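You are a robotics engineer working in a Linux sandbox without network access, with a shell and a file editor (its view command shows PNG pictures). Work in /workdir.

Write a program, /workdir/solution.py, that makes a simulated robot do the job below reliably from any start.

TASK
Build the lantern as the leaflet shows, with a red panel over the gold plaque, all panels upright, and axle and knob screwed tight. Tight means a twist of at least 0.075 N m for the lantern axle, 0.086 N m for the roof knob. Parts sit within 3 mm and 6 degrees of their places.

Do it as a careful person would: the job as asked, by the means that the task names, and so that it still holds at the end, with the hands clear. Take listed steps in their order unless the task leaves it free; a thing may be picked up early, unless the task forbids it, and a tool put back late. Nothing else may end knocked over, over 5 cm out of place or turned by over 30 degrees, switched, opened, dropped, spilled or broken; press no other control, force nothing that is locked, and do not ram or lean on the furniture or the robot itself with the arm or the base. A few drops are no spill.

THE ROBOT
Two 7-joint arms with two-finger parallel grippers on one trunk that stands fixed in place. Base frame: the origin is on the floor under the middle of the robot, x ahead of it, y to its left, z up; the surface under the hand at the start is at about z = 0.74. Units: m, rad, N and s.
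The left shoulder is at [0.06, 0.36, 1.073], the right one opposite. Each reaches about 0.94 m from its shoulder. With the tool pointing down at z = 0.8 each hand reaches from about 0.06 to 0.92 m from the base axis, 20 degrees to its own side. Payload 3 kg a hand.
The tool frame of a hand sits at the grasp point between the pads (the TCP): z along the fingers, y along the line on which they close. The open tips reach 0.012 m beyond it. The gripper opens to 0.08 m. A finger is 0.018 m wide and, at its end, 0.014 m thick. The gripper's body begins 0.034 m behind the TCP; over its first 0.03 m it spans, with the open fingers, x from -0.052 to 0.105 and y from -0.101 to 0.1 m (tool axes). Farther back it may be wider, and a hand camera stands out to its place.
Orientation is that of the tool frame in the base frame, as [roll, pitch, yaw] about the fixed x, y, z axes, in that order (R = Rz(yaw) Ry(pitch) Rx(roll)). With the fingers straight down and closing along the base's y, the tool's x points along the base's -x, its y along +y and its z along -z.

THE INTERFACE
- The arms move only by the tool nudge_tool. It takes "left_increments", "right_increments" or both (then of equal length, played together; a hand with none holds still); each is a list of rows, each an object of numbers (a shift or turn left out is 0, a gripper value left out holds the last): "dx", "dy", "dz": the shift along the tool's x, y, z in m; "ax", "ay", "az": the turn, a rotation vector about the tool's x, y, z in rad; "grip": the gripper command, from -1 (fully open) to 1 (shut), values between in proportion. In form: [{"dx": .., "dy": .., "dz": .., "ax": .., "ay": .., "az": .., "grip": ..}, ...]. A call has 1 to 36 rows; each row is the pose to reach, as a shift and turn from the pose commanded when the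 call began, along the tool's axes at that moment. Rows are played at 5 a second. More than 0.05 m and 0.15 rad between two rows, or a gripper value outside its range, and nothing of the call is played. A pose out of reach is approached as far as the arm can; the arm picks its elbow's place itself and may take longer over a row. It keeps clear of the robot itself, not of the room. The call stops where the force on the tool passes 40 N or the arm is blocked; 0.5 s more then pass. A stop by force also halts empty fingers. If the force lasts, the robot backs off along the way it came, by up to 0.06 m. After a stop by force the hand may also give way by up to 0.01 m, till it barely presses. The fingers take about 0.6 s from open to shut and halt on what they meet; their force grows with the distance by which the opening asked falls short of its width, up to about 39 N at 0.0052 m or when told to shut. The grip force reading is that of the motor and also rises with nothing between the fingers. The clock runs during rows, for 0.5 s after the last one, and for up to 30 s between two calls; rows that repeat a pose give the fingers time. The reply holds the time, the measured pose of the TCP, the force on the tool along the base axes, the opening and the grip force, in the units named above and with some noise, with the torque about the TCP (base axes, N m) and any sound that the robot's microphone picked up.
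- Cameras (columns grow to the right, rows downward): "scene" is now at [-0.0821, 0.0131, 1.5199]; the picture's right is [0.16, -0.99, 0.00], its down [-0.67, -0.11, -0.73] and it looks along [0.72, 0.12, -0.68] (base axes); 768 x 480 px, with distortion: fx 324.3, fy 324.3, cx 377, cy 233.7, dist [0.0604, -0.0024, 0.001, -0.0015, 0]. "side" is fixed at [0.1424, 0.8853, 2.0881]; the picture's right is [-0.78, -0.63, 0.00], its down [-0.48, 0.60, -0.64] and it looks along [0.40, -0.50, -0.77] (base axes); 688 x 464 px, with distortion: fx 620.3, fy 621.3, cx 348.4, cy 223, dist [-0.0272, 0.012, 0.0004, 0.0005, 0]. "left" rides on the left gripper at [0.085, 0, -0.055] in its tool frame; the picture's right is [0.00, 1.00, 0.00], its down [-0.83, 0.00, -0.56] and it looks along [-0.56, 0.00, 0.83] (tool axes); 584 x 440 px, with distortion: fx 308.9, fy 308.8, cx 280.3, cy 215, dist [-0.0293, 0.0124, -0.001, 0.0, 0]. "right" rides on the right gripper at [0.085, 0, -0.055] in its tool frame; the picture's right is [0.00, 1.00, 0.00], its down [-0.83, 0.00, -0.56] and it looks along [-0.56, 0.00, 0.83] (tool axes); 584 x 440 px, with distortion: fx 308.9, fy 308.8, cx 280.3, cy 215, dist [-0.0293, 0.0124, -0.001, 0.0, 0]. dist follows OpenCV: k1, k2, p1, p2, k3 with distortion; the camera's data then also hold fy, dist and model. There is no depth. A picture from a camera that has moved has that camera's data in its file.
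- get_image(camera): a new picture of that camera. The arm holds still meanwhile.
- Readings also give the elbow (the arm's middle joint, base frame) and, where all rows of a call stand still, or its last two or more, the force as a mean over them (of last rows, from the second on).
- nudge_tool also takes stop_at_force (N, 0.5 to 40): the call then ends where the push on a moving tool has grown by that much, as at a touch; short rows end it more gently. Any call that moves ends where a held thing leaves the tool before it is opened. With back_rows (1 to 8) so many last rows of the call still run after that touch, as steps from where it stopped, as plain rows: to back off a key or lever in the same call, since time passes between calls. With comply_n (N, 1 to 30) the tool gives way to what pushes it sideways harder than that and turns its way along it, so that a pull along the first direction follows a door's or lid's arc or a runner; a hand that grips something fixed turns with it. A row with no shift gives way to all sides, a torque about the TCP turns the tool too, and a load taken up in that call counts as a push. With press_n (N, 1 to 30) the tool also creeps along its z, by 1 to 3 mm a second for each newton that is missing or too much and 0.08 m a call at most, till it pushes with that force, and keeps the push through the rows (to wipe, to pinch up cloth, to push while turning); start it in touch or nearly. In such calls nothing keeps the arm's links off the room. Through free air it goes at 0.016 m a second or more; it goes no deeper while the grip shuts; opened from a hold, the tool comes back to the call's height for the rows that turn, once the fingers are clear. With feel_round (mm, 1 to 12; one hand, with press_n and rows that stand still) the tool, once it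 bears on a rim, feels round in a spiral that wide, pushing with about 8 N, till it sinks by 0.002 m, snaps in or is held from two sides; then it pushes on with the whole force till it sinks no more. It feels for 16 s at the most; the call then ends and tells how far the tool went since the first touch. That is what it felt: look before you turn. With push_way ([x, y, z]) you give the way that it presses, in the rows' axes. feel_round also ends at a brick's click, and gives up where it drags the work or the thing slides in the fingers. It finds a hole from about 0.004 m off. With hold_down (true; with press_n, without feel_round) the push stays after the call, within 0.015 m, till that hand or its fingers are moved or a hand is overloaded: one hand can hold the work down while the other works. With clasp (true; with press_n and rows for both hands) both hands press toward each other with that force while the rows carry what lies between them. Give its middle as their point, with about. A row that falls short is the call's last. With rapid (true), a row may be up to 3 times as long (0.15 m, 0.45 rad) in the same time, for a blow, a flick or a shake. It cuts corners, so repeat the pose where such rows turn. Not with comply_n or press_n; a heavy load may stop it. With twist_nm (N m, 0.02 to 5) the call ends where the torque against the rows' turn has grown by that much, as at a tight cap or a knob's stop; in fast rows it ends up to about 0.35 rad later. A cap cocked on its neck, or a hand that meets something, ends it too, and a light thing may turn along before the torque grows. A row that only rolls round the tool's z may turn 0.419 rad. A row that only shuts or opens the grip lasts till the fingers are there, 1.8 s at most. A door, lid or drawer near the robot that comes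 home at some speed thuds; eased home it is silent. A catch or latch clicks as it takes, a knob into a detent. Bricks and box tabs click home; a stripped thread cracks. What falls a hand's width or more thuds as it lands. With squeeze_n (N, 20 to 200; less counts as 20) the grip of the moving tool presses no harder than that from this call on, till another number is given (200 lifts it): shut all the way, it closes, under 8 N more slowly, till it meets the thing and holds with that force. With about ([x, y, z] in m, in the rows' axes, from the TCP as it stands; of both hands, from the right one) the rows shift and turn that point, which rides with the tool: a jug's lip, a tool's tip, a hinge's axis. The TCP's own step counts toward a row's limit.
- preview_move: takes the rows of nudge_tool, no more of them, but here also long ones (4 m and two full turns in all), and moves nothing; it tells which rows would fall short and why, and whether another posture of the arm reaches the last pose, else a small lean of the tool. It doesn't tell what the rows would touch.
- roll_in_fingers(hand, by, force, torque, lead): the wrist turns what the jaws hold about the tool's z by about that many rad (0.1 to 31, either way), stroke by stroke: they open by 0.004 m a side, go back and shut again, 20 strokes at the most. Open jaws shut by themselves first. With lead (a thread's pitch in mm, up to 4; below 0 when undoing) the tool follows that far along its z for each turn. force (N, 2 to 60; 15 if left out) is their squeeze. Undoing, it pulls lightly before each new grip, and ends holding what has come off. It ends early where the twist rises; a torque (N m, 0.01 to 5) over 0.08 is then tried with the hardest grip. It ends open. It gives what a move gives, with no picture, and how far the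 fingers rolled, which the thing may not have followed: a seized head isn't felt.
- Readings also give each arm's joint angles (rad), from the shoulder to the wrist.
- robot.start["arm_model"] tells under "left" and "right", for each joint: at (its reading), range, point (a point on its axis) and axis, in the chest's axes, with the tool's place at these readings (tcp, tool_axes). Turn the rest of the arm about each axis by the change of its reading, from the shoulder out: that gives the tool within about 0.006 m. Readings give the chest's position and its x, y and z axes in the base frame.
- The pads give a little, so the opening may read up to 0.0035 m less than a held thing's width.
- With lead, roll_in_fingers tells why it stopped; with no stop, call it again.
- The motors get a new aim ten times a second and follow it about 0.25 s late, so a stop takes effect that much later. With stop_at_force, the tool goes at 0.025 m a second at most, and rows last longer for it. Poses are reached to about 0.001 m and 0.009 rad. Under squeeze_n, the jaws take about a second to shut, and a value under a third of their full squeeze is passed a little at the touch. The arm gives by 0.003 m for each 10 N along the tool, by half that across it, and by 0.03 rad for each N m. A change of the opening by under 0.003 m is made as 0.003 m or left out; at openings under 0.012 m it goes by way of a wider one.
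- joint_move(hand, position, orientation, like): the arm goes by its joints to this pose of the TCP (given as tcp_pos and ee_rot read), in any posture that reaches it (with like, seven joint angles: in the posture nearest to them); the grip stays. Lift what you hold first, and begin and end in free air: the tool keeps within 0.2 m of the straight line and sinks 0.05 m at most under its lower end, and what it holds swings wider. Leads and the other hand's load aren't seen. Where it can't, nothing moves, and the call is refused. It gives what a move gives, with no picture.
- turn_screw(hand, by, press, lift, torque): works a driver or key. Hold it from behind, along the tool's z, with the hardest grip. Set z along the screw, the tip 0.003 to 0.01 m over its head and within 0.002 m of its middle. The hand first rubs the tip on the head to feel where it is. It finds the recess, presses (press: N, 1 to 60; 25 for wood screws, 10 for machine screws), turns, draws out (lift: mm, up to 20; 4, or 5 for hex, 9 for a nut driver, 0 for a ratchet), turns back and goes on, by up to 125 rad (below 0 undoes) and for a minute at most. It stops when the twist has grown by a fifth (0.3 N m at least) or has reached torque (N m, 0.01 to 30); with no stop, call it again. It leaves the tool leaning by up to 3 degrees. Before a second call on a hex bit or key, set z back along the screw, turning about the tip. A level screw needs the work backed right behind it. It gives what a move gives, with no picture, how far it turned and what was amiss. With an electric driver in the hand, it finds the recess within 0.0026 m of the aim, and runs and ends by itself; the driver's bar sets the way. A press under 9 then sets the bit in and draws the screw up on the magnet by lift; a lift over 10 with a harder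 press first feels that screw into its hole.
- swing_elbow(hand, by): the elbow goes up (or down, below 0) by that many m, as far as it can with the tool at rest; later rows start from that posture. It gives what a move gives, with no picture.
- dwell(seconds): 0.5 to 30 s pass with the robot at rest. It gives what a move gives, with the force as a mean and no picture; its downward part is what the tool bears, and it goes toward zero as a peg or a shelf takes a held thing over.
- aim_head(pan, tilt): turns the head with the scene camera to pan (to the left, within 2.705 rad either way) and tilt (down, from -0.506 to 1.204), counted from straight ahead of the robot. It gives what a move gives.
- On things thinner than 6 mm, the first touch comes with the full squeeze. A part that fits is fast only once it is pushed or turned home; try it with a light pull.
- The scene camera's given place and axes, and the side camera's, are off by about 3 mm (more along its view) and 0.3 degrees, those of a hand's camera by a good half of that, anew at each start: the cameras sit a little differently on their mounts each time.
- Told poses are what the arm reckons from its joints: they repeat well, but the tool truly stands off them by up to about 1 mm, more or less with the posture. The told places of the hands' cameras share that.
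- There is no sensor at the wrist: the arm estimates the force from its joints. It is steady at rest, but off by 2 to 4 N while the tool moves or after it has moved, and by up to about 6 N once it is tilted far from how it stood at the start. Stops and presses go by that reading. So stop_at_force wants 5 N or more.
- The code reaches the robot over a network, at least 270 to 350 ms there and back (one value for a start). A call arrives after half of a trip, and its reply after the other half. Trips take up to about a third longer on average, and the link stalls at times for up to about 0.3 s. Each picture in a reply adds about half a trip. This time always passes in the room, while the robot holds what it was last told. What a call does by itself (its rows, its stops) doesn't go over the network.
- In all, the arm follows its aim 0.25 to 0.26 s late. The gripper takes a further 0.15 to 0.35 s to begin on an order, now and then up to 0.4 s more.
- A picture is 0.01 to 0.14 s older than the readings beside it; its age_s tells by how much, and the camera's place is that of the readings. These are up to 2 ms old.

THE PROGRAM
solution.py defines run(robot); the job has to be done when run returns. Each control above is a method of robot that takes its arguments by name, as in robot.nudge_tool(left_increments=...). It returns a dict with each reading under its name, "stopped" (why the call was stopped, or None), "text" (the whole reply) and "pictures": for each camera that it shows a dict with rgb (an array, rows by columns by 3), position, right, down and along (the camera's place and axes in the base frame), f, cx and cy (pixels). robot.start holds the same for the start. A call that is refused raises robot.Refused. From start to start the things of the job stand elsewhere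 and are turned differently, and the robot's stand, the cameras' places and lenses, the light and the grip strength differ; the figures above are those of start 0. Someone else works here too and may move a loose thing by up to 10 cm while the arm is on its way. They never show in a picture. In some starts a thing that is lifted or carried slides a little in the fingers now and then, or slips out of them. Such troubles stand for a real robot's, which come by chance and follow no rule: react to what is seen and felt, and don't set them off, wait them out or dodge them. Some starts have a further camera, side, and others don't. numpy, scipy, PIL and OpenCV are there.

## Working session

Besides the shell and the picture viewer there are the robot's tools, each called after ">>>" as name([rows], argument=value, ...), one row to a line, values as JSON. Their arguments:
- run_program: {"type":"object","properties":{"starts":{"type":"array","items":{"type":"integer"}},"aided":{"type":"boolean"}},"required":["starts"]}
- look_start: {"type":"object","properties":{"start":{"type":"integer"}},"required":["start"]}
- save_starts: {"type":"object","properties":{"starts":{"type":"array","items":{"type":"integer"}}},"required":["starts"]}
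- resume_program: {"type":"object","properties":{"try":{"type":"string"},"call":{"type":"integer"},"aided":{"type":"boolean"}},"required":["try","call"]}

Start 0 reads:
time: 0.0
left_tcp_pos: [0.3, 0.7046, 1.0454]
left_ee_rot: [-3.141, 0.0, -3.142]
left_ft_force: [0.0, 0.0, 0.0]
left_torque: [0.0, 0.0, 0.0]
left_opening: 0.08
left_finger_force: 0.2
left_joint angles: [-0.965, -0.356, 0.002, 2.519, 0.002, 0.979, -0.963]
left_elbow: [0.041, 0.3328, 1.3981]
right_tcp_pos: [0.647, -0.1421, 1.0611]
right_ee_rot: [3.142, 0.0, -3.142]
right_ft_force: [0.0, 0.0, 0.0]
right_torque: [0.0, 0.0, 0.0]
right_opening: 0.08
right_finger_force: 0.1
right_joint angles: [0.286, 0.244, 0.077, 1.775, -0.021, 1.124, 0.368]
right_elbow: [0.2081, -0.3099, 1.3601]
chest position: [-0.0001, -0.0001, 1.0731]
chest axes: [[1.0, 0.0, 0.0], [0.0, 1.0, 0.0], [0.0, 0.0, 1.0]]
head pan, tilt: [0.159, 0.75]
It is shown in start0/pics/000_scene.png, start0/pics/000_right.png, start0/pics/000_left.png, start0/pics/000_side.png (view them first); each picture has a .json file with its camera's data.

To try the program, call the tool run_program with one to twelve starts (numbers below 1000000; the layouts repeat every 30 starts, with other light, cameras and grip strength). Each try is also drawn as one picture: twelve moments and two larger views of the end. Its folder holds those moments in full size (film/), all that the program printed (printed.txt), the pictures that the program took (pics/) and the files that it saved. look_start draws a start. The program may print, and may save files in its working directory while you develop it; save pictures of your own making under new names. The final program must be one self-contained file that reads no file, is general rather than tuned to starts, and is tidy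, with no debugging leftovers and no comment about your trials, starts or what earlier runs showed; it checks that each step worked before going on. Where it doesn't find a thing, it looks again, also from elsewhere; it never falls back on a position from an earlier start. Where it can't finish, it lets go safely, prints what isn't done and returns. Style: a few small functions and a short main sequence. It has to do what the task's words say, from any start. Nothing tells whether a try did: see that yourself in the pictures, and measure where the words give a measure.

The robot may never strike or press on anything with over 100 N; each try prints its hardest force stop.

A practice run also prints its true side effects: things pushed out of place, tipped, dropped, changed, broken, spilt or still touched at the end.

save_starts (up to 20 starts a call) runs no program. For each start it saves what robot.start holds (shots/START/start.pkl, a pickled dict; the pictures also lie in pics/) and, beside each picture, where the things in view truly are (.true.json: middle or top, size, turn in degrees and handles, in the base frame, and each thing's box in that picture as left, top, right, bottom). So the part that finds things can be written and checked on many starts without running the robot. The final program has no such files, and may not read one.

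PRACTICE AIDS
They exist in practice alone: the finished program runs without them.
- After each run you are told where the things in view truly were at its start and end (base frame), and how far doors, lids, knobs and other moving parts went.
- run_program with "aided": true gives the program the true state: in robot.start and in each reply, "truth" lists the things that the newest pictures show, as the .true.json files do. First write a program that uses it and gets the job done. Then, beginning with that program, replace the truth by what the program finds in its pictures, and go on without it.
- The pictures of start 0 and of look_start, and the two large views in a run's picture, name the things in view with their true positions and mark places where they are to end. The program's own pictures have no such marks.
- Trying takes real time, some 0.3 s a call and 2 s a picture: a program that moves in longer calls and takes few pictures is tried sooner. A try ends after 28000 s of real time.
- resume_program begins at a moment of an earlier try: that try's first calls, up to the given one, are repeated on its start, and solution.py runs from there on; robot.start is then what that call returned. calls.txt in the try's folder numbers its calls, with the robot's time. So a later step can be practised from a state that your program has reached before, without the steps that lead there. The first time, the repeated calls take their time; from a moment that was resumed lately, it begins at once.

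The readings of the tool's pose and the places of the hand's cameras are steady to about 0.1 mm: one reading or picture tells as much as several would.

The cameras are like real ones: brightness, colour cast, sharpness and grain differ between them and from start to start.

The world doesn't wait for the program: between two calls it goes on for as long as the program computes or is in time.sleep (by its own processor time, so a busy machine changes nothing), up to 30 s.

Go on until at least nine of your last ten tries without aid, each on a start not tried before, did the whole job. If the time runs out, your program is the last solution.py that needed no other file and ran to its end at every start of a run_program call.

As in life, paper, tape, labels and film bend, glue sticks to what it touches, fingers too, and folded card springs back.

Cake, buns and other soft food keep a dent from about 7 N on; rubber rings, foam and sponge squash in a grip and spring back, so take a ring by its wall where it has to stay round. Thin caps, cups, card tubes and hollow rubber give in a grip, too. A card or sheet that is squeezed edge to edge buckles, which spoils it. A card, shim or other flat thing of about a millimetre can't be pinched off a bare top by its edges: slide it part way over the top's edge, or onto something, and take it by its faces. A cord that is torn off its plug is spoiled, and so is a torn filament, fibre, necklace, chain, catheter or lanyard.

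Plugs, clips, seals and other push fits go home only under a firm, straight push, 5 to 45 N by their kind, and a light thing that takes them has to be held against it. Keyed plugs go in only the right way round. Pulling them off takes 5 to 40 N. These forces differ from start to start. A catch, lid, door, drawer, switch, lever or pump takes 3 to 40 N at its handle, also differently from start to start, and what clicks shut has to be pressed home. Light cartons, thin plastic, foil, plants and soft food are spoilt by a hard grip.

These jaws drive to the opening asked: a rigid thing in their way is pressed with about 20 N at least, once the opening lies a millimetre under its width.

```bash
cd /workdir && ls -laR . | head -50 && cat start0/pics/*.json | head -150; nproc; free -g; python3 --version
```

```text
.:
total 16
drwxr-xr-x  4 agent agent 4096 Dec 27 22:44 .
drwxr-xr-x 22 root  root  4096 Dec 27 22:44 ..
drwxr-xr-x  2 agent agent 4096 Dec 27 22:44 pics
drwxr-xr-x  3 agent agent 4096 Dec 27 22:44 start0

./pics:
total 8
drwxr-xr-x 2 agent agent 4096 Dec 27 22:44 .
drwxr-xr-x 4 agent agent 4096 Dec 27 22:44 ..

./start0:
total 12
drwxr-xr-x 3 agent agent 4096 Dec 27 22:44 .
drwxr-xr-x 4 agent agent 4096 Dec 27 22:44 ..
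drwxr-xr-x 2 agent agent 4096 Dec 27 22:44 pics

./start0/pics:
total 1540
drwxr-xr-x 2 agent agent   4096 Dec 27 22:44 .
drwxr-xr-x 3 agent agent   4096 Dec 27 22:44 ..
-rw-r--r-- 1 agent agent    269 Jan  1  1970 000_left.json
-rw-r--r-- 1 agent agent 363880 Jan  1  1970 000_left.png
-rw-r--r-- 1 agent agent    268 Jan  1  1970 000_right.json
-rw-r--r-- 1 agent agent 292068 Jan  1  1970 000_right.png
-rw-r--r-- 1 agent agent    276 Jan  1  1970 000_scene.json
-rw-r--r-- 1 agent agent 449443 Jan  1  1970 000_scene.png
-rw-r--r-- 1 agent agent    276 Jan  1  1970 000_side.json
-rw-r--r-- 1 agent agent 438667 Jan  1  1970 000_side.png
{"position": [0.215, 0.7051, 1.1009], "right": [-0.0007, 1.0, 0.0003], "down": [0.8263, 0.0004, 0.5633], "along": [0.5633, 0.0007, -0.8263], "f": 308.9, "cx": 280.3, "cy": 215.0, "fy": 308.8, "dist": [-0.0293, 0.0124, -0.001, 0.0, 0], "model": "radial", "age_s": 0.021}{"position": [0.5626, -0.1417, 1.1173], "right": [-0.0002, 1.0, 0.0002], "down": [0.8268, 0.0, 0.5625], "along": [0.5625, 0.0003, -0.8268], "f": 308.9, "cx": 280.3, "cy": 215.0, "fy": 308.8, "dist": [-0.0293, 0.0124, -0.001, 0.0, 0], "model": "radial", "age_s": 0.028}{"position": [-0.0821, 0.0131, 1.5199], "right": [0.1584, -0.9874, 0.0], "down": [-0.6731, -0.108, -0.7316], "along": [0.7224, 0.1159, -0.6817], "f": 324.3, "cx": 377.0, "cy": 233.7, "fy": 324.3, "dist": [0.0604, -0.0024, 0.001, -0.0015, 0], "model": "radial", "age_s": 0.016}{"position": [0.1424, 0.8853, 2.0881], "right": [-0.7763, -0.6304, 0.0], "down": [-0.4844, 0.5964, -0.6401], "along": [0.4035, -0.4969, -0.7683], "f": 620.3, "cx": 348.4, "cy": 223.0, "fy": 621.3, "dist": [-0.0272, 0.012, 0.0004, 0.0005, 0], "model": "radial", "age_s": 0.017}2
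               total        used        free      shared  buff/cache   available
Mem:               3           0           3           0           0           3
Swap:              0           0           0
Python 3.13.15
```

View /workdir/start0/pics/000_scene.png

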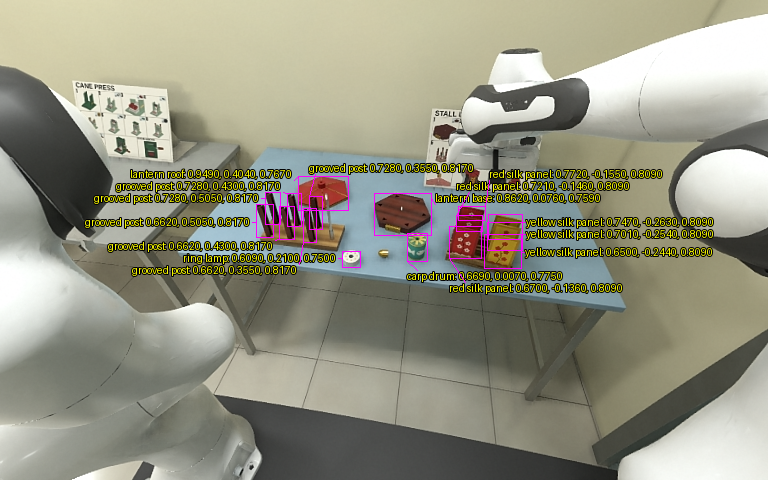

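View /workdir/start0/pics/000_right.png

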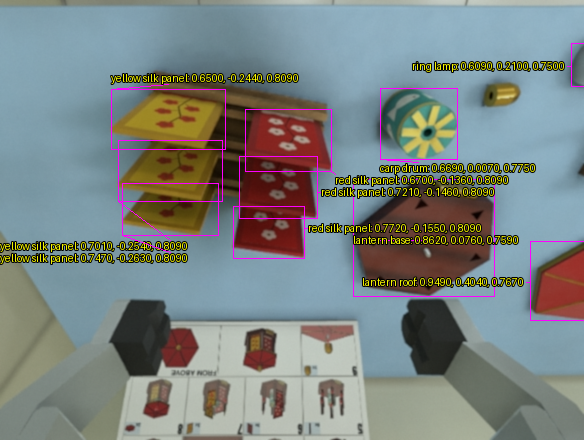

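View /workdir/start0/pics/000_left.png

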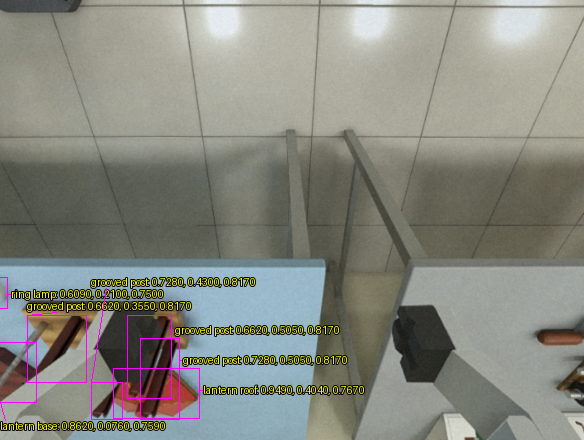

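View /workdir/start0/pics/000_side.png

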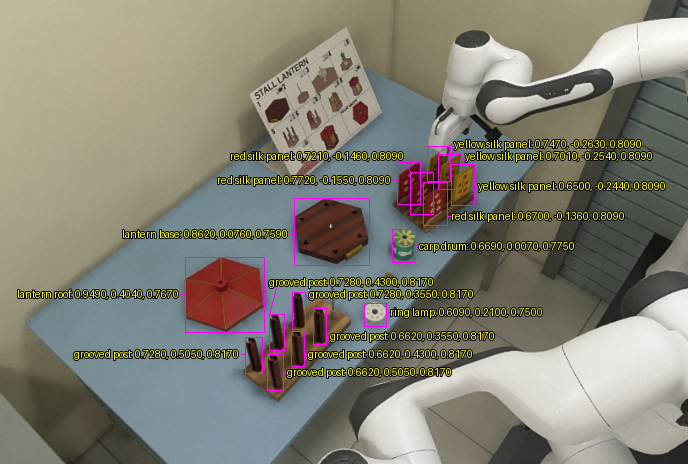

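>>> save_starts(starts=[0,1,2,3,4,5,6,7,8,9,10,11,12,13,14,15,16,17,18,19])

```text
shots/0: start.pkl, pics/000_scene.true.json, pics/000_right.true.json, pics/000_left.true.json, pics/000_side.true.json
shots/1: start.pkl, pics/000_scene.true.json, pics/000_right.true.json, pics/000_left.true.json, pics/000_side.true.json
shots/2: start.pkl, pics/000_scene.true.json, pics/000_right.true.json, pics/000_left.true.json, pics/000_side.true.json
shots/3: start.pkl, pics/000_scene.true.json, pics/000_right.true.json, pics/000_left.true.json, pics/000_side.true.json
shots/4: start.pkl, pics/000_scene.true.json, pics/000_right.true.json, pics/000_left.true.json, pics/000_side.true.json
shots/5: start.pkl, pics/000_scene.true.json, pics/000_right.true.json, pics/000_left.true.json, pics/000_side.true.json
shots/6: start.pkl, pics/000_scene.true.json, pics/000_right.true.json, pics/000_left.true.json, pics/000_side.true.json
shots/7: start.pkl, pics/000_scene.true.json, pics/000_right.true.json, pics/000_left.true.json, pics/000_side.true.json
shots/8: start.pkl, pics/000_scene.true.json, pics/000_right.true.json, pics/000_left.true.json, pics/000_side.true.json
shots/9: start.pkl, pics/000_scene.true.json, pics/000_right.true.json, pics/000_left.true.json, pics/000_side.true.json
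shots/10: start.pkl, pics/000_scene.true.json, pics/000_right.true.json, pics/000_left.true.json, pics/000_side.true.json
shots/11: start.pkl, pics/000_scene.true.json, pics/000_right.true.json, pics/000_left.true.json, pics/000_side.true.json
shots/12: start.pkl, pics/000_scene.true.json, pics/000_right.true.json, pics/000_left.true.json, pics/000_side.true.json
shots/13: start.pkl, pics/000_scene.true.json, pics/000_right.true.json, pics/000_left.true.json, pics/000_side.true.json
shots/14: start.pkl, pics/000_scene.true.json, pics/000_right.true.json, pics/000_left.true.json, pics/000_side.true.json
shots/15: start.pkl, pics/000_scene.true.json, pics/000_right.true.json, pics/000_left.true.json, pics/000_side.true.json
shots/16: start.pkl, pics/000_scene.true.json, pics/000_right.true.json, pics/000_left.true.json, pics/000_side.true.json
shots/17: start.pkl, pics/000_scene.true.json, pics/000_right.true.json, pics/000_left.true.json, pics/000_side.true.json
shots/18: start.pkl, pics/000_scene.true.json, pics/000_right.true.json, pics/000_left.true.json, pics/000_side.true.json
shots/19: start.pkl, pics/000_scene.true.json, pics/000_right.true.json, pics/000_left.true.json, pics/000_side.true.json
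```

>>> save_starts(starts=[20,21,22,23,24,25,26,27,28,29])

```text
shots/20: start.pkl, pics/000_scene.true.json, pics/000_right.true.json, pics/000_left.true.json, pics/000_side.true.json
shots/21: start.pkl, pics/000_scene.true.json, pics/000_right.true.json, pics/000_left.true.json, pics/000_side.true.json
shots/22: start.pkl, pics/000_scene.true.json, pics/000_right.true.json, pics/000_left.true.json, pics/000_side.true.json
shots/23: start.pkl, pics/000_scene.true.json, pics/000_right.true.json, pics/000_left.true.json, pics/000_side.true.json
shots/24: start.pkl, pics/000_scene.true.json, pics/000_right.true.json, pics/000_left.true.json, pics/000_side.true.json
shots/25: start.pkl, pics/000_scene.true.json, pics/000_right.true.json, pics/000_left.true.json, pics/000_side.true.json
shots/26: start.pkl, pics/000_scene.true.json, pics/000_right.true.json, pics/000_left.true.json, pics/000_side.true.json
shots/27: start.pkl, pics/000_scene.true.json, pics/000_right.true.json, pics/000_left.true.json, pics/000_side.true.json
shots/28: start.pkl, pics/000_scene.true.json, pics/000_right.true.json, pics/000_left.true.json, pics/000_side.true.json
shots/29: start.pkl, pics/000_scene.true.json, pics/000_right.true.json, pics/000_left.true.json, pics/000_side.true.json
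```

```bash
cd /workdir && ls shots/0 shots/0/pics; cat shots/0/pics/000_side.true.json; echo; python3 -c "
import pickle
d=pickle.load(open('shots/0/start.pkl','rb'))
for k,v in d.items():
    if k=='pictures':
        for c,p in v.items(): print(c,{a:(b if a!='rgb' else b.shape) for a,b in p.items()})
    else: print(k,repr(v))
"; pip list 2>/dev/null
```

```text
shots/0:
pics
start.pkl

shots/0/pics:
000_left.json
000_left.png
000_left.true.json
000_right.json
000_right.png
000_right.true.json
000_scene.json
000_scene.png
000_scene.true.json
000_side.json
000_side.png
000_side.true.json
{"time_s": 0.0, "things": [{"name": "lantern base", "centre": [0.862, 0.076, 0.759], "size": [0.22, 0.199, 0.038], "yaw": -101.0, "tilt": 0, "foot_top_z": [0.74, 0.778], "box": [294, 198, 369, 265]}, {"name": "ring lamp", "centre": [0.609, 0.21, 0.75], "size": [0.054, 0.051, 0.02], "yaw": -122.0, "tilt": 0, "foot_top_z": [0.74, 0.76], "box": [364, 303, 386, 326]}, {"name": "carp drum", "centre": [0.669, 0.007, 0.775], "size": [0.057, 0.054, 0.07], "yaw": 178.0, "tilt": 0, "foot_top_z": [0.74, 0.81], "box": [392, 229, 415, 262]}, {"name": "grooved post", "centre": [0.662, 0.505, 0.817], "size": [0.024, 0.024, 0.139], "yaw": 0.0, "tilt": 0, "foot_top_z": [0.748, 0.887], "box": [267, 354, 283, 390]}, {"name": "grooved post", "centre": [0.662, 0.43, 0.817], "size": [0.024, 0.024, 0.139], "yaw": 0.0, "tilt": 0, "foot_top_z": [0.748, 0.887], "box": [291, 331, 304, 366]}, {"name": "grooved post", "centre": [0.662, 0.355, 0.817], "size": [0.024, 0.024, 0.139], "yaw": 0.0, "tilt": 0, "foot_top_z": [0.748, 0.887], "box": [313, 308, 326, 344]}, {"name": "grooved post", "centre": [0.728, 0.505, 0.817], "size": [0.024, 0.024, 0.139], "yaw": 0.0, "tilt": 0, "foot_top_z": [0.748, 0.887], "box": [245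, 337, 262, 373]}, {"name": "grooved post", "centre": [0.728, 0.43, 0.817], "size": [0.024, 0.024, 0.139], "yaw": 0.0, "tilt": 0, "foot_top_z": [0.748, 0.887], "box": [269, 314, 284, 350]}, {"name": "grooved post", "centre": [0.728, 0.355, 0.817], "size": [0.024, 0.024, 0.139], "yaw": 0.0, "tilt": 0, "foot_top_z": [0.748, 0.887], "box": [292, 292, 305, 329]}, {"name": "red silk panel", "centre": [0.67, -0.136, 0.809], "size": [0.075, 0.005, 0.123], "yaw": -101.0, "tilt": 2, "foot_top_z": [0.748, 0.871], "box": [423, 182, 447, 225]}, {"name": "yellow silk panel", "centre": [0.65, -0.244, 0.809], "size": [0.075, 0.005, 0.123], "yaw": -101.0, "tilt": 2, "foot_top_z": [0.748, 0.871], "box": [451, 164, 474, 205]}, {"name": "red silk panel", "centre": [0.721, -0.146, 0.809], "size": [0.075, 0.005, 0.123], "yaw": -101.0, "tilt": 2, "foot_top_z": [0.748, 0.871], "box": [410, 172, 433, 214]}, {"name": "yellow silk panel", "centre": [0.701, -0.254, 0.809], "size": [0.075, 0.005, 0.123], "yaw": -101.0, "tilt": 2, "foot_top_z": [0.748, 0.871], "box": [438, 154, 461, 189]}, {"name": "red silk panel", "centre": [0.772, -0.155, 0.809], "size": [0.075, 0.005, 0.123], "yaw": -101.0, "tilt": 2, "foot_top_z": [0.748, 0.871], "box": [397, 162, 420, 204]}, {"name": "yellow silk panel", "centre": [0.747, -0.263, 0.809], "size": [0.075, 0.005, 0.123], "yaw": -101.0, "tilt": 2, "foot_top_z": [0.748, 0.871], "box": [427, 146, 450, 181]}, {"name": "lantern roof", "centre": [0.949, 0.404, 0.767], "size": [0.224, 0.194, 0.055], "yaw": 79.0, "tilt": 0, "foot_top_z": [0.74, 0.795], "handles": [[0.949, 0.404, 0.786]], "box": [185, 257, 264, 332]}]}
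stopped None
text 'time: 0.0\nleft_tcp_pos: [0.3, 0.7046, 1.0454]\nleft_ee_rot: [-3.141, 0.0, -3.142]\nleft_ft_force: [0.0, 0.0, 0.0]\nleft_torque: [0.0, 0.0, 0.0]\nleft_opening: 0.08\nleft_finger_force: 0.2\nleft_joint angles: [-0.965, -0.356, 0.002, 2.519, 0.002, 0.979, -0.963]\nleft_elbow: [0.041, 0.3328, 1.3981]\nright_tcp_pos: [0.647, -0.1421, 1.0611]\nright_ee_rot: [3.142, 0.0, -3.142]\nright_ft_force: [0.0, 0.0, 0.0]\nright_torque: [0.0, 0.0, 0.0]\nright_opening: 0.08\nright_finger_force: 0.1\nright_joint angles: [0.286, 0.244, 0.077, 1.775, -0.021, 1.124, 0.368]\nright_elbow: [0.2081, -0.3099, 1.3601]\nchest position: [-0.0001, -0.0001, 1.0731]\nchest axes: [[1.0, 0.0, 0.0], [0.0, 1.0, 0.0], [0.0, 0.0, 1.0]]\nhead pan, tilt: [0.159, 0.75]'
time 0.0
left_tcp_pos [0.3, 0.7046, 1.0454]
left_ee_rot [-3.141, 0.0, -3.142]
left_ft_force [0.0, 0.0, 0.0]
left_torque [0.0, 0.0, 0.0]
left_opening 0.08
left_finger_force 0.2
left_joint angles [-0.965, -0.356, 0.002, 2.519, 0.002, 0.979, -0.963]
left_elbow [0.041, 0.3328, 1.3981]
right_tcp_pos [0.647, -0.1421, 1.0611]
right_ee_rot [3.142, 0.0, -3.142]
right_ft_force [0.0, 0.0, 0.0]
right_torque [0.0, 0.0, 0.0]
right_opening 0.08
right_finger_force 0.1
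right_joint angles [0.286, 0.244, 0.077, 1.775, -0.021, 1.124, 0.368]
right_elbow [0.2081, -0.3099, 1.3601]
chest position [-0.0001, -0.0001, 1.0731]
chest axes [[1.0, 0.0, 0.0], [0.0, 1.0, 0.0], [0.0, 0.0, 1.0]]
head pan, tilt [0.159, 0.75]
scene {'position': array([-0.0821,  0.0131,  1.5199]), 'right': array([ 0.1584, -0.9874,  0.    ]), 'down': array([-0.6731, -0.108 , -0.7316]), 'along': array([ 0.7224,  0.1159, -0.6817]), 'f': 324.3, 'cx': 377.0, 'cy': 233.7, 'fy': 324.3, 'dist': array([ 0.0604, -0.0024,  0.001 , -0.0015,  0.    ]), 'model': 'radial', 'age_s': 0.016, 'rgb': (480, 768, 3)}
right {'position': array([ 0.5626, -0.1417,  1.1173]), 'right': array([-2.e-04,  1.e+00,  2.e-04]), 'down': array([0.8268, 0.    , 0.5625]), 'along': array([ 5.625e-01,  3.000e-04, -8.268e-01]), 'f': 308.9, 'cx': 280.3, 'cy': 215.0, 'fy': 308.8, 'dist': array([-0.0293,  0.0124, -0.001 ,  0.    ,  0.    ]), 'model': 'radial', 'age_s': 0.028, 'rgb': (440, 584, 3)}
left {'position': array([0.215 , 0.7051, 1.1009]), 'right': array([-7.e-04,  1.e+00,  3.e-04]), 'down': array([8.263e-01, 4.000e-04, 5.633e-01]), 'along': array([ 5.633e-01,  7.000e-04, -8.263e-01]), 'f': 308.9, 'cx': 280.3, 'cy': 215.0, 'fy': 308.8, 'dist': array([-0.0293,  0.0124, -0.001 ,  0.    ,  0.    ]), 'model': 'radial', 'age_s': 0.021, 'rgb': (440, 584, 3)}
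side {'position': array([0.1424, 0.8853, 2.0881]), 'right': array([-0.7763, -0.6304,  0.    ]), 'down': array([-0.4844,  0.5964, -0.6401]), 'along': array([ 0.4035, -0.4969, -0.7683]), 'f': 620.3, 'cx': 348.4, 'cy': 223.0, 'fy': 621.3, 'dist': array([-0.0272,  0.012 ,  0.0004,  0.0005,  0.    ]), 'model': 'radial', 'age_s': 0.017, 'rgb': (464, 688, 3)}
arm_model {'left': {'at': [-0.96447, -0.3564, 0.00192, 2.51799, 0.00157, 0.97948, -0.96342], 'range': [[-2.86234, 2.86234], [-1.72788, 1.72788], [-2.86234, 2.86234], [0.10472, 3.03687], [-2.86234, 2.86234], [-0.57596, 3.12414], [-3.64774, 2.07694]], 'point': [[0.06, 0.36, 0.0], [0.06, 0.36, 0.0], [-0.0028, 0.2694, 0.2961], [0.0413, 0.3328, 0.3249], [0.2497, 0.6323, 0.1796], [0.2497, 0.6323, 0.1796], [0.3, 0.7046, 0.0726]], 'axis': [[0.0, 0.0, -1.0], [-0.8217, 0.5699, 0.0], [0.1989, 0.2868, -0.9371], [-0.8207, 0.5713, 0.0007], [-0.4742, -0.6818, 0.557], [-0.8212, 0.5706, -0.0006], [-0.0008, -0.0001, 1.0]], 'slides': [False, False, False, False, False, False, False], 'tcp': [0.3001, 0.7046, -0.0274], 'tool_axes': [[-1.0, -0.0001, -0.0008], [-0.0001, 1.0, 0.0001], [0.0008, 0.0001, -1.0]]}, 'right': {'at': [0.28571, 0.244, 0.07627, 1.77448, -0.02025, 1.12399, 0.36861], 'range': [[-2.86234, 2.86234], [-1.72788, 1.72788], [-2.86234, 2.86234], [0.10472, 3.03687], [-2.86234, 2.86234], [-0.57596, 3.12414], [-3.64774, 2.07694]], 'point': [[0.06, -0.36, 0.0], [0.06, -0.36, 0.0], [0.1332, -0.3385, 0.3066], [0.208, -0.3099, 0.2868], [0.5649, -0.1739, 0.1952], [0.5649, -0.1739, 0.1952], [0.647, -0.1421, 0.0882]], 'axis': [[0.0, 0.0, 1.0], [-0.2819, 0.9594, 0.0], [0.2317, 0.0681, 0.9704], [-0.3521, 0.9358, 0.0184], [0.8412, 0.325, -0.4321], [-0.3603, 0.9328, 0.0002], [-0.0002, 0.0001, -1.0]], 'slides': [False, False, False, False, False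, False, False], 'tcp': [0.647, -0.1421, -0.0118], 'tool_axes': [[-1.0, 0.0, 0.0002], [0.0, 1.0, 0.0001], [-0.0002, 0.0001, -1.0]]}}
```

```bash
cd /workdir && python3 -c "
import pickle,json,glob
import numpy as np, cv2
ims=[]
for s in range(30):
    d=pickle.load(open(f'shots/{s}/start.pkl','rb'))
    print(s, list(d['pictures']), d['left_tcp_pos'], d['right_tcp_pos'], d['left_ee_rot'], d['right_ee_rot'], d['head pan, tilt'], d['chest position'], [p['rgb'].shape for p in d['pictures'].values()], [round(p['f']) for p in d['pictures'].values()])
    seen={}
    for f in sorted(glob.glob(f'shots/{s}/pics/*.true.json')):
        for t in json.load(open(f))['things']:
            seen[(t['name'],tuple(t['centre']))]=t
    for k,t in sorted(seen.items()):
        if s<3 or t['name'] not in ('grooved post','red silk panel','yellow silk panel'):print('   ',t['name'],t['centre'],t['size'],t['yaw'],t['tilt'])
"; python3 -c "import numpy, scipy, cv2, PIL; print(numpy.__version__, scipy.__version__, cv2.__version__, PIL.__version__)"; python3 -c "import mujoco"; python3 -c "import matplotlib"; which gcc
```

```text
0 ['scene', 'right', 'left', 'side'] [0.3, 0.7046, 1.0454] [0.647, -0.1421, 1.0611] [-3.141, 0.0, -3.142] [3.142, 0.0, -3.142] [0.159, 0.75] [-0.0001, -0.0001, 1.0731] [(480, 768, 3), (440, 584, 3), (440, 584, 3), (464, 688, 3)] [324, 309, 309, 620]
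    carp drum [0.669, 0.007, 0.775] [0.057, 0.054, 0.07] 178.0 0
    grooved post [0.662, 0.355, 0.817] [0.024, 0.024, 0.139] 0.0 0
    grooved post [0.662, 0.43, 0.817] [0.024, 0.024, 0.139] 0.0 0
    grooved post [0.662, 0.505, 0.817] [0.024, 0.024, 0.139] 0.0 0
    grooved post [0.728, 0.355, 0.817] [0.024, 0.024, 0.139] 0.0 0
    grooved post [0.728, 0.43, 0.817] [0.024, 0.024, 0.139] 0.0 0
    grooved post [0.728, 0.505, 0.817] [0.024, 0.024, 0.139] 0.0 0
    lantern base [0.862, 0.076, 0.759] [0.22, 0.199, 0.038] -101.0 0
    lantern roof [0.949, 0.404, 0.767] [0.224, 0.194, 0.055] 79.0 0
    red silk panel [0.67, -0.136, 0.809] [0.075, 0.005, 0.123] -101.0 2
    red silk panel [0.721, -0.146, 0.809] [0.075, 0.005, 0.123] -101.0 2
    red silk panel [0.772, -0.155, 0.809] [0.075, 0.005, 0.123] -101.0 2
    ring lamp [0.609, 0.21, 0.75] [0.054, 0.051, 0.02] -122.0 0
    yellow silk panel [0.65, -0.244, 0.809] [0.075, 0.005, 0.123] -101.0 2
    yellow silk panel [0.701, -0.254, 0.809] [0.075, 0.005, 0.123] -101.0 2
    yellow silk panel [0.747, -0.263, 0.809] [0.075, 0.005, 0.123] -101.0 2
1 ['scene', 'right', 'left', 'side'] [0.4848, 0.2499, 1.0876] [0.5924, -0.1867, 1.0877] [-3.142, 0.0, 3.14] [3.141, 0.0, -3.142] [-0.047, 0.819] [0.0, 0.0, 1.073] [(480, 768, 3), (440, 584, 3), (440, 584, 3), (464, 688, 3)] [331, 309, 309, 523]
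    carp drum [0.513, -0.026, 0.775] [0.057, 0.054, 0.07] 61.0 0
    grooved post [0.545, 0.336, 0.817] [0.024, 0.024, 0.139] 6.0 0
    grooved post [0.553, 0.261, 0.817] [0.024, 0.024, 0.139] 6.0 0
    grooved post [0.56, 0.187, 0.817] [0.024, 0.024, 0.139] 6.0 0
    grooved post [0.611, 0.343, 0.817] [0.024, 0.024, 0.139] 6.0 0
    grooved post [0.618, 0.268, 0.817] [0.024, 0.024, 0.139] 6.0 0
    grooved post [0.626, 0.194, 0.817] [0.024, 0.024, 0.139] 6.0 0
    lantern base [0.689, -0.036, 0.759] [0.22, 0.199, 0.038] -175.0 0
    lantern roof [0.903, 0.244, 0.767] [0.224, 0.194, 0.055] 155.0 0
    red silk panel [0.631, -0.336, 0.809] [0.075, 0.005, 0.123] -80.0 2
    red silk panel [0.682, -0.327, 0.809] [0.075, 0.005, 0.123] -80.0 2
    red silk panel [0.733, -0.317, 0.809] [0.075, 0.005, 0.123] -80.0 2
    ring lamp [0.511, -0.324, 0.75] [0.054, 0.051, 0.02] -168.0 0
    yellow silk panel [0.651, -0.444, 0.809] [0.075, 0.005, 0.123] -80.0 2
    yellow silk panel [0.702, -0.435, 0.809] [0.075, 0.005, 0.123] -80.0 2
    yellow silk panel [0.748, -0.426, 0.809] [0.075, 0.005, 0.123] -80.0 2
2 ['scene', 'right', 'left', 'side'] [0.5535, 0.2004, 1.0698] [0.5725, -0.2659, 1.0864] [-3.142, 0.0, 3.141] [-3.142, -0.002, -3.141] [-0.035, 0.805] [0.0001, -0.0, 1.073] [(480, 768, 3), (440, 584, 3), (440, 584, 3), (464, 688, 3)] [350, 309, 309, 553]
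    carp drum [0.577, -0.139, 0.775] [0.057, 0.054, 0.07] 175.0 0
    grooved post [0.521, 0.207, 0.817] [0.024, 0.024, 0.139] -4.0 0
    grooved post [0.527, 0.282, 0.817] [0.024, 0.024, 0.139] -4.0 0
    grooved post [0.533, 0.356, 0.817] [0.024, 0.024, 0.139] -4.0 0
    grooved post [0.587, 0.202, 0.817] [0.024, 0.024, 0.139] -4.0 0
    grooved post [0.593, 0.276, 0.817] [0.024, 0.024, 0.139] -4.0 0
    grooved post [0.598, 0.351, 0.817] [0.024, 0.024, 0.139] -4.0 0
    lantern base [0.738, -0.052, 0.759] [0.22, 0.199, 0.038] -96.0 0
    lantern roof [0.871, 0.229, 0.767] [0.224, 0.194, 0.055] -100.0 0
    red silk panel [0.587, -0.318, 0.809] [0.075, 0.005, 0.123] -86.0 2
    red silk panel [0.639, -0.314, 0.809] [0.075, 0.005, 0.123] -86.0 2
    red silk panel [0.691, -0.311, 0.809] [0.075, 0.005, 0.123] -86.0 2
    ring lamp [0.513, -0.254, 0.75] [0.054, 0.051, 0.02] 161.0 0
    yellow silk panel [0.594, -0.428, 0.809] [0.075, 0.005, 0.123] -86.0 2
    yellow silk panel [0.646, -0.424, 0.809] [0.075, 0.005, 0.123] -86.0 2
    yellow silk panel [0.693, -0.421, 0.809] [0.075, 0.005, 0.123] -86.0 2
3 ['scene', 'right', 'left', 'side'] [0.4742, 0.3236, 0.9955] [0.6613, -0.157, 1.0603] [-3.141, 0.0, -3.141] [3.141, 0.0, 3.142] [0.131, 0.785] [-0.0, 0.0003, 1.0729] [(480, 768, 3), (440, 584, 3), (440, 584, 3), (464, 688, 3)] [307, 309, 309, 620]
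    carp drum [0.545, -0.133, 0.775] [0.057, 0.054, 0.07] 34.0 0
    lantern base [0.763, 0.045, 0.759] [0.22, 0.199, 0.038] -82.0 0
    lantern roof [0.795, 0.408, 0.767] [0.224, 0.194, 0.055] 118.0 0
    ring lamp [0.52, 0.074, 0.75] [0.054, 0.051, 0.02] 161.0 0
4 ['scene', 'right', 'left', 'side'] [0.4564, 0.3065, 1.0423] [0.5425, -0.127, 1.0966] [-3.141, 0.0, -3.142] [-3.142, 0.0, 3.142] [0.051, 0.813] [-0.0, 0.0001, 1.0731] [(480, 768, 3), (440, 584, 3), (440, 584, 3), (464, 688, 3)] [383, 309, 309, 523]
    carp drum [0.731, -0.318, 0.775] [0.057, 0.054, 0.07] 178.0 0
    lantern base [0.632, 0.022, 0.759] [0.22, 0.199, 0.038] 0.0 0
    lantern roof [0.809, 0.328, 0.767] [0.224, 0.194, 0.055] 24.0 0
    ring lamp [0.775, -0.132, 0.75] [0.054, 0.051, 0.02] -168.0 0
5 ['scene', 'right', 'left', 'side'] [0.4717, 0.4873, 1.0347] [0.5554, -0.0035, 1.0487] [3.141, 0.0, -3.142] [3.141, 0.0, 3.142] [0.239, 0.801] [0.0001, -0.0001, 1.0731] [(480, 768, 3), (440, 584, 3), (440, 584, 3), (464, 688, 3)] [352, 309, 309, 391]
    carp drum [0.585, 0.071, 0.775] [0.057, 0.054, 0.07] 154.0 0
    lantern base [0.75, 0.134, 0.759] [0.22, 0.199, 0.038] -85.0 0
    lantern roof [0.855, 0.448, 0.767] [0.224, 0.194, 0.055] -132.0 0
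    ring lamp [0.772, -0.116, 0.75] [0.054, 0.051, 0.02] 67.0 0
6 ['scene', 'right', 'left', 'side'] [0.5634, 0.2587, 1.0141] [0.6154, -0.2442, 1.0092] [-3.141, -0.002, 3.141] [-3.141, 0.0, 3.142] [0.063, 0.77] [0.0, 0.0001, 1.0729] [(480, 768, 3), (440, 584, 3), (440, 584, 3), (464, 688, 3)] [389, 309, 309, 542]
    carp drum [0.666, -0.035, 0.775] [0.057, 0.054, 0.07] 6.0 0
    lantern base [0.834, -0.072, 0.759] [0.22, 0.199, 0.038] -176.0 0
    lantern roof [0.875, 0.207, 0.767] [0.224, 0.194, 0.055] -84.0 0
    ring lamp [0.579, -0.009, 0.75] [0.054, 0.051, 0.02] 54.0 0
7 ['scene', 'right', 'left', 'side'] [0.5532, 0.2966, 1.0644] [0.5194, -0.1355, 1.0526] [-3.141, 0.002, 3.142] [3.141, 0.0, -3.14] [0.058, 0.799] [-0.0001, 0.0, 1.0731] [(480, 768, 3), (440, 584, 3), (440, 584, 3), (464, 688, 3)] [399, 309, 309, 443]
    carp drum [0.77, -0.178, 0.775] [0.057, 0.054, 0.07] 88.0 0
    lantern base [0.756, 0.014, 0.759] [0.22, 0.199, 0.038] 155.0 0
    lantern roof [0.844, 0.318, 0.767] [0.224, 0.194, 0.055] -45.0 0
    ring lamp [0.545, -0.034, 0.75] [0.054, 0.051, 0.02] 178.0 0
8 ['scene', 'right', 'left', 'side'] [0.5249, 0.1985, 1.0543] [0.6135, -0.2836, 1.0993] [-3.142, 0.0, -3.14] [-3.14, 0.0, -3.141] [-0.017, 0.766] [-0.0002, -0.0001, 1.0729] [(480, 768, 3), (440, 584, 3), (440, 584, 3), (464, 688, 3)] [351, 309, 309, 412]
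    carp drum [0.581, -0.074, 0.775] [0.057, 0.054, 0.07] 33.0 0
    lantern base [0.851, -0.081, 0.759] [0.22, 0.199, 0.038] 90.0 0
    lantern roof [0.848, 0.338, 0.767] [0.224, 0.194, 0.055] -8.0 0
    ring lamp [0.665, -0.077, 0.75] [0.054, 0.051, 0.02] -93.0 0
9 ['scene', 'right', 'left', 'side'] [0.6418, 0.2514, 1.0775] [0.4426, -0.7422, 0.9988] [3.141, 0.0, 3.14] [-3.141, 0.0, 3.142] [-0.044, 0.791] [-0.0, -0.0002, 1.0732] [(480, 768, 3), (440, 584, 3), (440, 584, 3), (464, 688, 3)] [354, 309, 309, 620]
    carp drum [0.562, -0.22, 0.775] [0.057, 0.054, 0.07] -144.0 0
    lantern base [0.766, -0.077, 0.759] [0.22, 0.199, 0.038] 169.0 0
    lantern roof [0.831, 0.268, 0.767] [0.224, 0.194, 0.055] -148.0 0
    ring lamp [0.562, -0.071, 0.75] [0.054, 0.051, 0.02] 18.0 0
10 ['scene', 'right', 'left', 'side'] [0.5733, 0.3269, 1.0467] [0.4145, -0.5862, 1.0216] [-3.141, 0.0, 3.14] [-3.142, 0.002, 3.142] [0.148, 0.773] [0.0001, 0.0001, 1.0729] [(480, 768, 3), (440, 584, 3), (440, 584, 3), (464, 688, 3)] [358, 309, 309, 620]
    carp drum [0.612, 0.028, 0.775] [0.057, 0.054, 0.07] -162.0 0
    lantern base [0.79, 0.015, 0.759] [0.22, 0.199, 0.038] 2.0 0
    lantern roof [0.857, 0.324, 0.767] [0.224, 0.194, 0.055] 123.0 0
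    ring lamp [0.627, 0.119, 0.75] [0.054, 0.051, 0.02] 85.0 0
11 ['scene', 'right', 'left', 'side'] [0.5747, 0.22, 1.0615] [0.6532, -0.2474, 1.0157] [3.141, 0.0, 3.141] [-3.141, 0.0, 3.141] [0.035, 0.763] [0.0002, -0.0001, 1.0731] [(480, 768, 3), (440, 584, 3), (440, 584, 3), (464, 688, 3)] [356, 309, 309, 397]
    carp drum [0.639, -0.033, 0.775] [0.057, 0.054, 0.07] 87.0 0
    lantern base [0.831, -0.043, 0.759] [0.22, 0.199, 0.038] -90.0 0
    lantern roof [0.87, 0.205, 0.767] [0.224, 0.194, 0.055] -96.0 0
    ring lamp [0.672, -0.159, 0.75] [0.054, 0.051, 0.02] -22.0 0
12 ['scene', 'right', 'left', 'side'] [0.6093, 0.2551, 1.087] [0.6063, -0.2345, 1.0557] [3.141, 0.001, 3.14] [3.141, 0.0, -3.142] [-0.014, 0.806] [0.0001, 0.0001, 1.0728] [(480, 768, 3), (440, 584, 3), (440, 584, 3), (464, 688, 3)] [361, 309, 309, 362]
    carp drum [0.615, -0.12, 0.775] [0.057, 0.054, 0.07] 84.0 0
    lantern base [0.804, -0.029, 0.759] [0.22, 0.199, 0.038] 89.0 0
    lantern roof [0.896, 0.302, 0.767] [0.224, 0.194, 0.055] 106.0 0
    ring lamp [0.5, 0.246, 0.75] [0.054, 0.051, 0.02] -15.0 0
13 ['scene', 'right', 'left', 'side'] [0.5619, 0.3487, 0.9993] [0.622, -0.1914, 1.1023] [-3.141, -0.001, 3.141] [-3.142, 0.0, 3.141] [0.075, 0.785] [0.0001, -0.0, 1.0731] [(480, 768, 3), (440, 584, 3), (440, 584, 3), (464, 688, 3)] [400, 309, 309, 617]
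    carp drum [0.63, 0.086, 0.775] [0.057, 0.054, 0.07] 114.0 0
    lantern base [0.807, 0.041, 0.759] [0.22, 0.199, 0.038] -101.0 0
    lantern roof [0.88, 0.314, 0.767] [0.224, 0.194, 0.055] -177.0 0
    ring lamp [0.678, 0.262, 0.75] [0.054, 0.051, 0.02] -105.0 0
14 ['scene', 'right', 'left', 'side'] [0.5562, 0.2906, 1.0173] [0.6177, -0.1497, 1.0171] [-3.142, 0.0, 3.14] [-3.141, 0.0, 3.142] [0.045, 0.761] [-0.0002, 0.0, 1.0732] [(480, 768, 3), (440, 584, 3), (440, 584, 3), (464, 688, 3)] [335, 309, 309, 537]
    carp drum [0.562, -0.057, 0.775] [0.057, 0.054, 0.07] 120.0 0
    lantern base [0.86, -0.012, 0.759] [0.22, 0.199, 0.038] -89.0 0
    lantern roof [0.81, 0.305, 0.767] [0.224, 0.194, 0.055] -175.0 0
    ring lamp [0.654, -0.029, 0.75] [0.054, 0.051, 0.02] -131.0 0
15 ['scene', 'right', 'left', 'side'] [0.5291, 0.3389, 1.0461] [0.6244, -0.14, 1.0745] [-3.142, 0.002, -3.142] [3.142, 0.0, -3.141] [0.084, 0.791] [0.0001, -0.0, 1.073] [(480, 768, 3), (440, 584, 3), (440, 584, 3), (464, 688, 3)] [389, 309, 309, 372]
    carp drum [0.751, -0.153, 0.775] [0.057, 0.054, 0.07] 146.0 0
    lantern base [0.739, 0.043, 0.759] [0.22, 0.199, 0.038] -86.0 0
    lantern roof [0.907, 0.322, 0.767] [0.224, 0.194, 0.055] 66.0 0
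    ring lamp [0.563, 0.019, 0.75] [0.054, 0.051, 0.02] -112.0 0
16 ['scene', 'right', 'left', 'side'] [0.4566, 0.31, 1.0902] [0.5287, -0.1963, 1.1034] [-3.141, 0.0, 3.141] [3.141, 0.0, -3.142] [0.08, 0.785] [0.0001, 0.0, 1.0729] [(480, 768, 3), (440, 584, 3), (440, 584, 3), (464, 688, 3)] [286, 309, 309, 441]
    carp drum [0.588, -0.022, 0.775] [0.057, 0.054, 0.07] -65.0 0
    lantern base [0.767, 0.0, 0.759] [0.22, 0.199, 0.038] -98.0 0
    lantern roof [0.913, 0.242, 0.767] [0.224, 0.194, 0.055] 1.0 0
    ring lamp [0.568, 0.066, 0.75] [0.054, 0.051, 0.02] -16.0 0
17 ['scene', 'right', 'left', 'side'] [0.557, 0.1903, 1.0803] [0.6147, -0.3026, 1.0189] [3.142, 0.0, -3.141] [-3.142, 0.0, 3.142] [-0.08, 0.812] [-0.0, 0.0, 1.0728] [(480, 768, 3), (440, 584, 3), (440, 584, 3), (464, 688, 3)] [288, 309, 309, 554]
    carp drum [0.562, -0.189, 0.775] [0.057, 0.054, 0.07] -67.0 0
    lantern base [0.717, -0.104, 0.759] [0.22, 0.199, 0.038] -89.0 0
    lantern roof [0.868, 0.204, 0.767] [0.224, 0.194, 0.055] 127.0 0
    ring lamp [0.549, -0.089, 0.75] [0.054, 0.051, 0.02] -51.0 0
18 ['scene', 'right', 'left', 'side'] [0.3101, 0.6967, 1.0564] [0.4146, -0.5854, 1.0561] [-3.14, 0.0, -3.141] [3.14, 0.002, 3.14] [0.068, 0.77] [0.0, -0.0001, 1.0732] [(480, 768, 3), (440, 584, 3), (440, 584, 3), (464, 688, 3)] [315, 309, 309, 620]
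    carp drum [0.542, -0.094, 0.775] [0.057, 0.054, 0.07] -159.0 0
    lantern base [0.825, 0.016, 0.759] [0.22, 0.199, 0.038] -1.0 0
    lantern roof [0.891, 0.383, 0.767] [0.224, 0.194, 0.055] 13.0 0
    ring lamp [0.665, -0.062, 0.75] [0.054, 0.051, 0.02] -73.0 0
19 ['scene', 'right', 'left', 'side'] [0.4627, 0.3104, 1.1002] [0.5207, -0.0872, 1.0305] [3.142, 0.0, -3.142] [3.141, 0.0, 3.142] [0.113, 0.719] [-0.0002, -0.0001, 1.0729] [(480, 768, 3), (440, 584, 3), (440, 584, 3), (464, 688, 3)] [395, 309, 309, 531]
    carp drum [0.657, 0.033, 0.775] [0.057, 0.054, 0.07] 7.0 0
    lantern base [0.858, 0.03, 0.759] [0.22, 0.199, 0.038] -80.0 0
    lantern roof [0.947, 0.293, 0.767] [0.224, 0.194, 0.055] 173.0 0
    ring lamp [0.659, 0.127, 0.75] [0.054, 0.051, 0.02] -51.0 0
20 ['scene', 'right', 'left', 'side'] [0.6074, 0.2087, 1.0899] [0.6261, -0.2947, 1.0113] [3.141, 0.0, -3.142] [-3.141, 0.0, -3.141] [-0.082, 0.798] [0.0001, -0.0001, 1.073] [(480, 768, 3), (440, 584, 3), (440, 584, 3), (464, 688, 3)] [346, 309, 309, 483]
    carp drum [0.846, -0.295, 0.775] [0.057, 0.054, 0.07] 62.0 0
    lantern base [0.752, -0.075, 0.759] [0.22, 0.199, 0.038] 175.0 0
    lantern roof [0.79, 0.195, 0.767] [0.224, 0.194, 0.055] -179.0 0
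    ring lamp [0.538, -0.119, 0.75] [0.054, 0.051, 0.02] -168.0 0
21 ['scene', 'right', 'left', 'side'] [0.4472, 0.2973, 1.0637] [0.541, -0.1595, 1.0428] [-3.141, -0.002, -3.142] [3.142, -0.002, 3.14] [0.04, 0.817] [-0.0001, 0.0001, 1.0729] [(480, 768, 3), (440, 584, 3), (440, 584, 3), (464, 688, 3)] [285, 309, 309, 620]
    carp drum [0.792, -0.185, 0.775] [0.057, 0.054, 0.07] -116.0 0
    lantern base [0.672, 0.003, 0.759] [0.22, 0.199, 0.038] -97.0 0
    lantern roof [0.894, 0.257, 0.767] [0.224, 0.194, 0.055] -89.0 0
    ring lamp [0.503, -0.068, 0.75] [0.054, 0.051, 0.02] -132.0 0
22 ['scene', 'right', 'left', 'side'] [0.3217, 0.6886, 1.0031] [0.6251, -0.1073, 1.0612] [3.142, 0.0, -3.141] [-3.141, 0.0, -3.142] [0.082, 0.737] [0.0, -0.0, 1.073] [(480, 768, 3), (440, 584, 3), (440, 584, 3), (464, 688, 3)] [367, 309, 309, 620]
    carp drum [0.64, -0.047, 0.775] [0.057, 0.054, 0.07] -89.0 0
    lantern base [0.886, 0.033, 0.759] [0.22, 0.199, 0.038] 17.0 0
    lantern roof [0.905, 0.318, 0.767] [0.224, 0.194, 0.055] 1.0 0
    ring lamp [0.667, 0.025, 0.75] [0.054, 0.051, 0.02] -179.0 0
23 ['scene', 'right', 'left', 'side'] [0.5443, 0.4347, 1.0439] [0.6035, -0.1292, 1.0478] [3.141, 0.0, -3.142] [-3.141, 0.0, -3.142] [0.077, 0.803] [0.0001, -0.0, 1.073] [(480, 768, 3), (440, 584, 3), (440, 584, 3), (464, 688, 3)] [400, 309, 309, 552]
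    carp drum [0.547, -0.094, 0.775] [0.057, 0.054, 0.07] -82.0 0
    lantern base [0.75, 0.013, 0.759] [0.22, 0.199, 0.038] 8.0 0
    lantern roof [0.896, 0.292, 0.767] [0.224, 0.194, 0.055] -172.0 0
    ring lamp [0.493, 0.05, 0.75] [0.054, 0.051, 0.02] 174.0 0
24 ['scene', 'right', 'left', 'side'] [0.5566, 0.3142, 1.001] [0.5416, -0.2149, 1.0681] [-3.141, -0.002, 3.141] [-3.142, 0.0, -3.141] [-0.017, 0.81] [0.0001, 0.0001, 1.073] [(480, 768, 3), (440, 584, 3), (440, 584, 3), (464, 688, 3)] [285, 309, 309, 615]
    carp drum [0.547, -0.155, 0.775] [0.057, 0.054, 0.07] -89.0 0
    lantern base [0.729, -0.048, 0.759] [0.22, 0.199, 0.038] 114.0 0
    lantern roof [0.821, 0.358, 0.767] [0.224, 0.194, 0.055] 40.0 0
    ring lamp [0.527, 0.029, 0.75] [0.054, 0.051, 0.02] 39.0 0
25 ['scene', 'right', 'left', 'side'] [0.4994, 0.3671, 1.0947] [0.6156, -0.1197, 1.0954] [-3.141, 0.001, -3.141] [-3.14, -0.002, -3.14] [0.056, 0.805] [0.0001, -0.0, 1.073] [(480, 768, 3), (440, 584, 3), (440, 584, 3), (464, 688, 3)] [380, 309, 309, 620]
    carp drum [0.687, -0.161, 0.775] [0.057, 0.054, 0.07] 77.0 0
    lantern base [0.745, 0.028, 0.759] [0.22, 0.199, 0.038] -112.0 0
    lantern roof [0.849, 0.315, 0.767] [0.224, 0.194, 0.055] 177.0 0
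    ring lamp [0.52, -0.012, 0.75] [0.054, 0.051, 0.02] -130.0 0
26 ['scene', 'right', 'left', 'side'] [0.531, 0.1719, 1.0642] [0.5628, -0.2471, 1.1045] [-3.142, 0.0, 3.142] [3.142, 0.0, 3.141] [-0.061, 0.792] [-0.0001, -0.0001, 1.073] [(480, 768, 3), (440, 584, 3), (440, 584, 3), (464, 688, 3)] [395, 309, 309, 545]
    carp drum [0.548, -0.055, 0.775] [0.057, 0.054, 0.07] 44.0 0
    lantern base [0.785, -0.106, 0.759] [0.22, 0.199, 0.038] -177.0 0
    lantern roof [0.84, 0.199, 0.767] [0.224, 0.194, 0.055] -20.0 0
    ring lamp [0.541, -0.165, 0.75] [0.054, 0.051, 0.02] 8.0 0
27 ['scene', 'right', 'left', 'side'] [0.4198, 0.2996, 1.0931] [0.5673, -0.0302, 1.0351] [3.141, 0.0, 3.141] [3.142, 0.0, -3.14] [0.192, 0.792] [-0.0, -0.0001, 1.073] [(480, 768, 3), (440, 584, 3), (440, 584, 3), (464, 688, 3)] [320, 309, 309, 560]
    carp drum [0.544, 0.022, 0.775] [0.057, 0.054, 0.07] -160.0 0
    lantern base [0.806, 0.16, 0.759] [0.22, 0.199, 0.038] 0.0 0
    lantern roof [0.876, 0.435, 0.767] [0.224, 0.194, 0.055] -30.0 0
    ring lamp [0.761, -0.002, 0.75] [0.054, 0.051, 0.02] 54.0 0
28 ['scene', 'right', 'left', 'side'] [0.4773, 0.215, 1.0923] [0.6224, -0.1566, 1.0128] [-3.14, 0.0, -3.14] [-3.14, -0.001, 3.141] [0.058, 0.827] [-0.0002, 0.0001, 1.0731] [(480, 768, 3), (440, 584, 3), (440, 584, 3), (464, 688, 3)] [300, 309, 309, 548]
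    carp drum [0.55, -0.062, 0.775] [0.057, 0.054, 0.07] 62.0 0
    lantern base [0.764, 0.001, 0.759] [0.22, 0.199, 0.038] -97.0 0
    lantern roof [0.858, 0.292, 0.767] [0.224, 0.194, 0.055] 177.0 0
    ring lamp [0.495, -0.237, 0.75] [0.054, 0.051, 0.02] -65.0 0
29 ['scene', 'right', 'left', 'side'] [0.5201, 0.404, 1.018] [0.5309, -0.0969, 1.0701] [3.141, 0.0, 3.142] [3.141, -0.002, -3.141] [0.178, 0.819] [0.0001, -0.0001, 1.073] [(480, 768, 3), (440, 584, 3), (440, 584, 3), (464, 688, 3)] [324, 309, 309, 398]
    carp drum [0.538, -0.055, 0.775] [0.057, 0.054, 0.07] 118.0 0
    lantern base [0.763, 0.074, 0.759] [0.22, 0.199, 0.038] 93.0 0
    lantern roof [0.86, 0.362, 0.767] [0.224, 0.194, 0.055] 99.0 0
    ring lamp [0.493, 0.342, 0.75] [0.054, 0.051, 0.02] 97.0 0
2.3.5 1.16.1 4.12.0 12.3.0Traceback (most recent call last):
  File "<string>", line 1, in <module>
    import matplotlib
ModuleNotFoundError: No module named 'matplotlib'
which: no gcc in (/usr/local/sbin:/usr/local/bin:/usr/sbin:/usr/bin:/sbin:/bin)
```

```bash
cd /workdir && mkdir -p tmp && python3 -c "
import pickle,json,glob
import numpy as np, cv2
for g in range(3):
  ims=[]
  for s in range(g*10,g*10+10):
    d=pickle.load(open(f'shots/{s}/start.pkl','rb'))
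    im=d['pictures']['scene']['rgb'][:,:,::-1].copy()
    im=im[60:380,100:680].copy()
    cv2.putText(im,str(s),(5,25),0,0.8,(0,0,255),2)
    ims.append(im)
  ims+= [np.zeros_like(ims[0])]*2
  cv2.imwrite(f'tmp/m{g}.png',np.vstack([np.hstack(ims[i*3:i*3+3]) for i in range(4)]))
"
```

```text
(no output)
```

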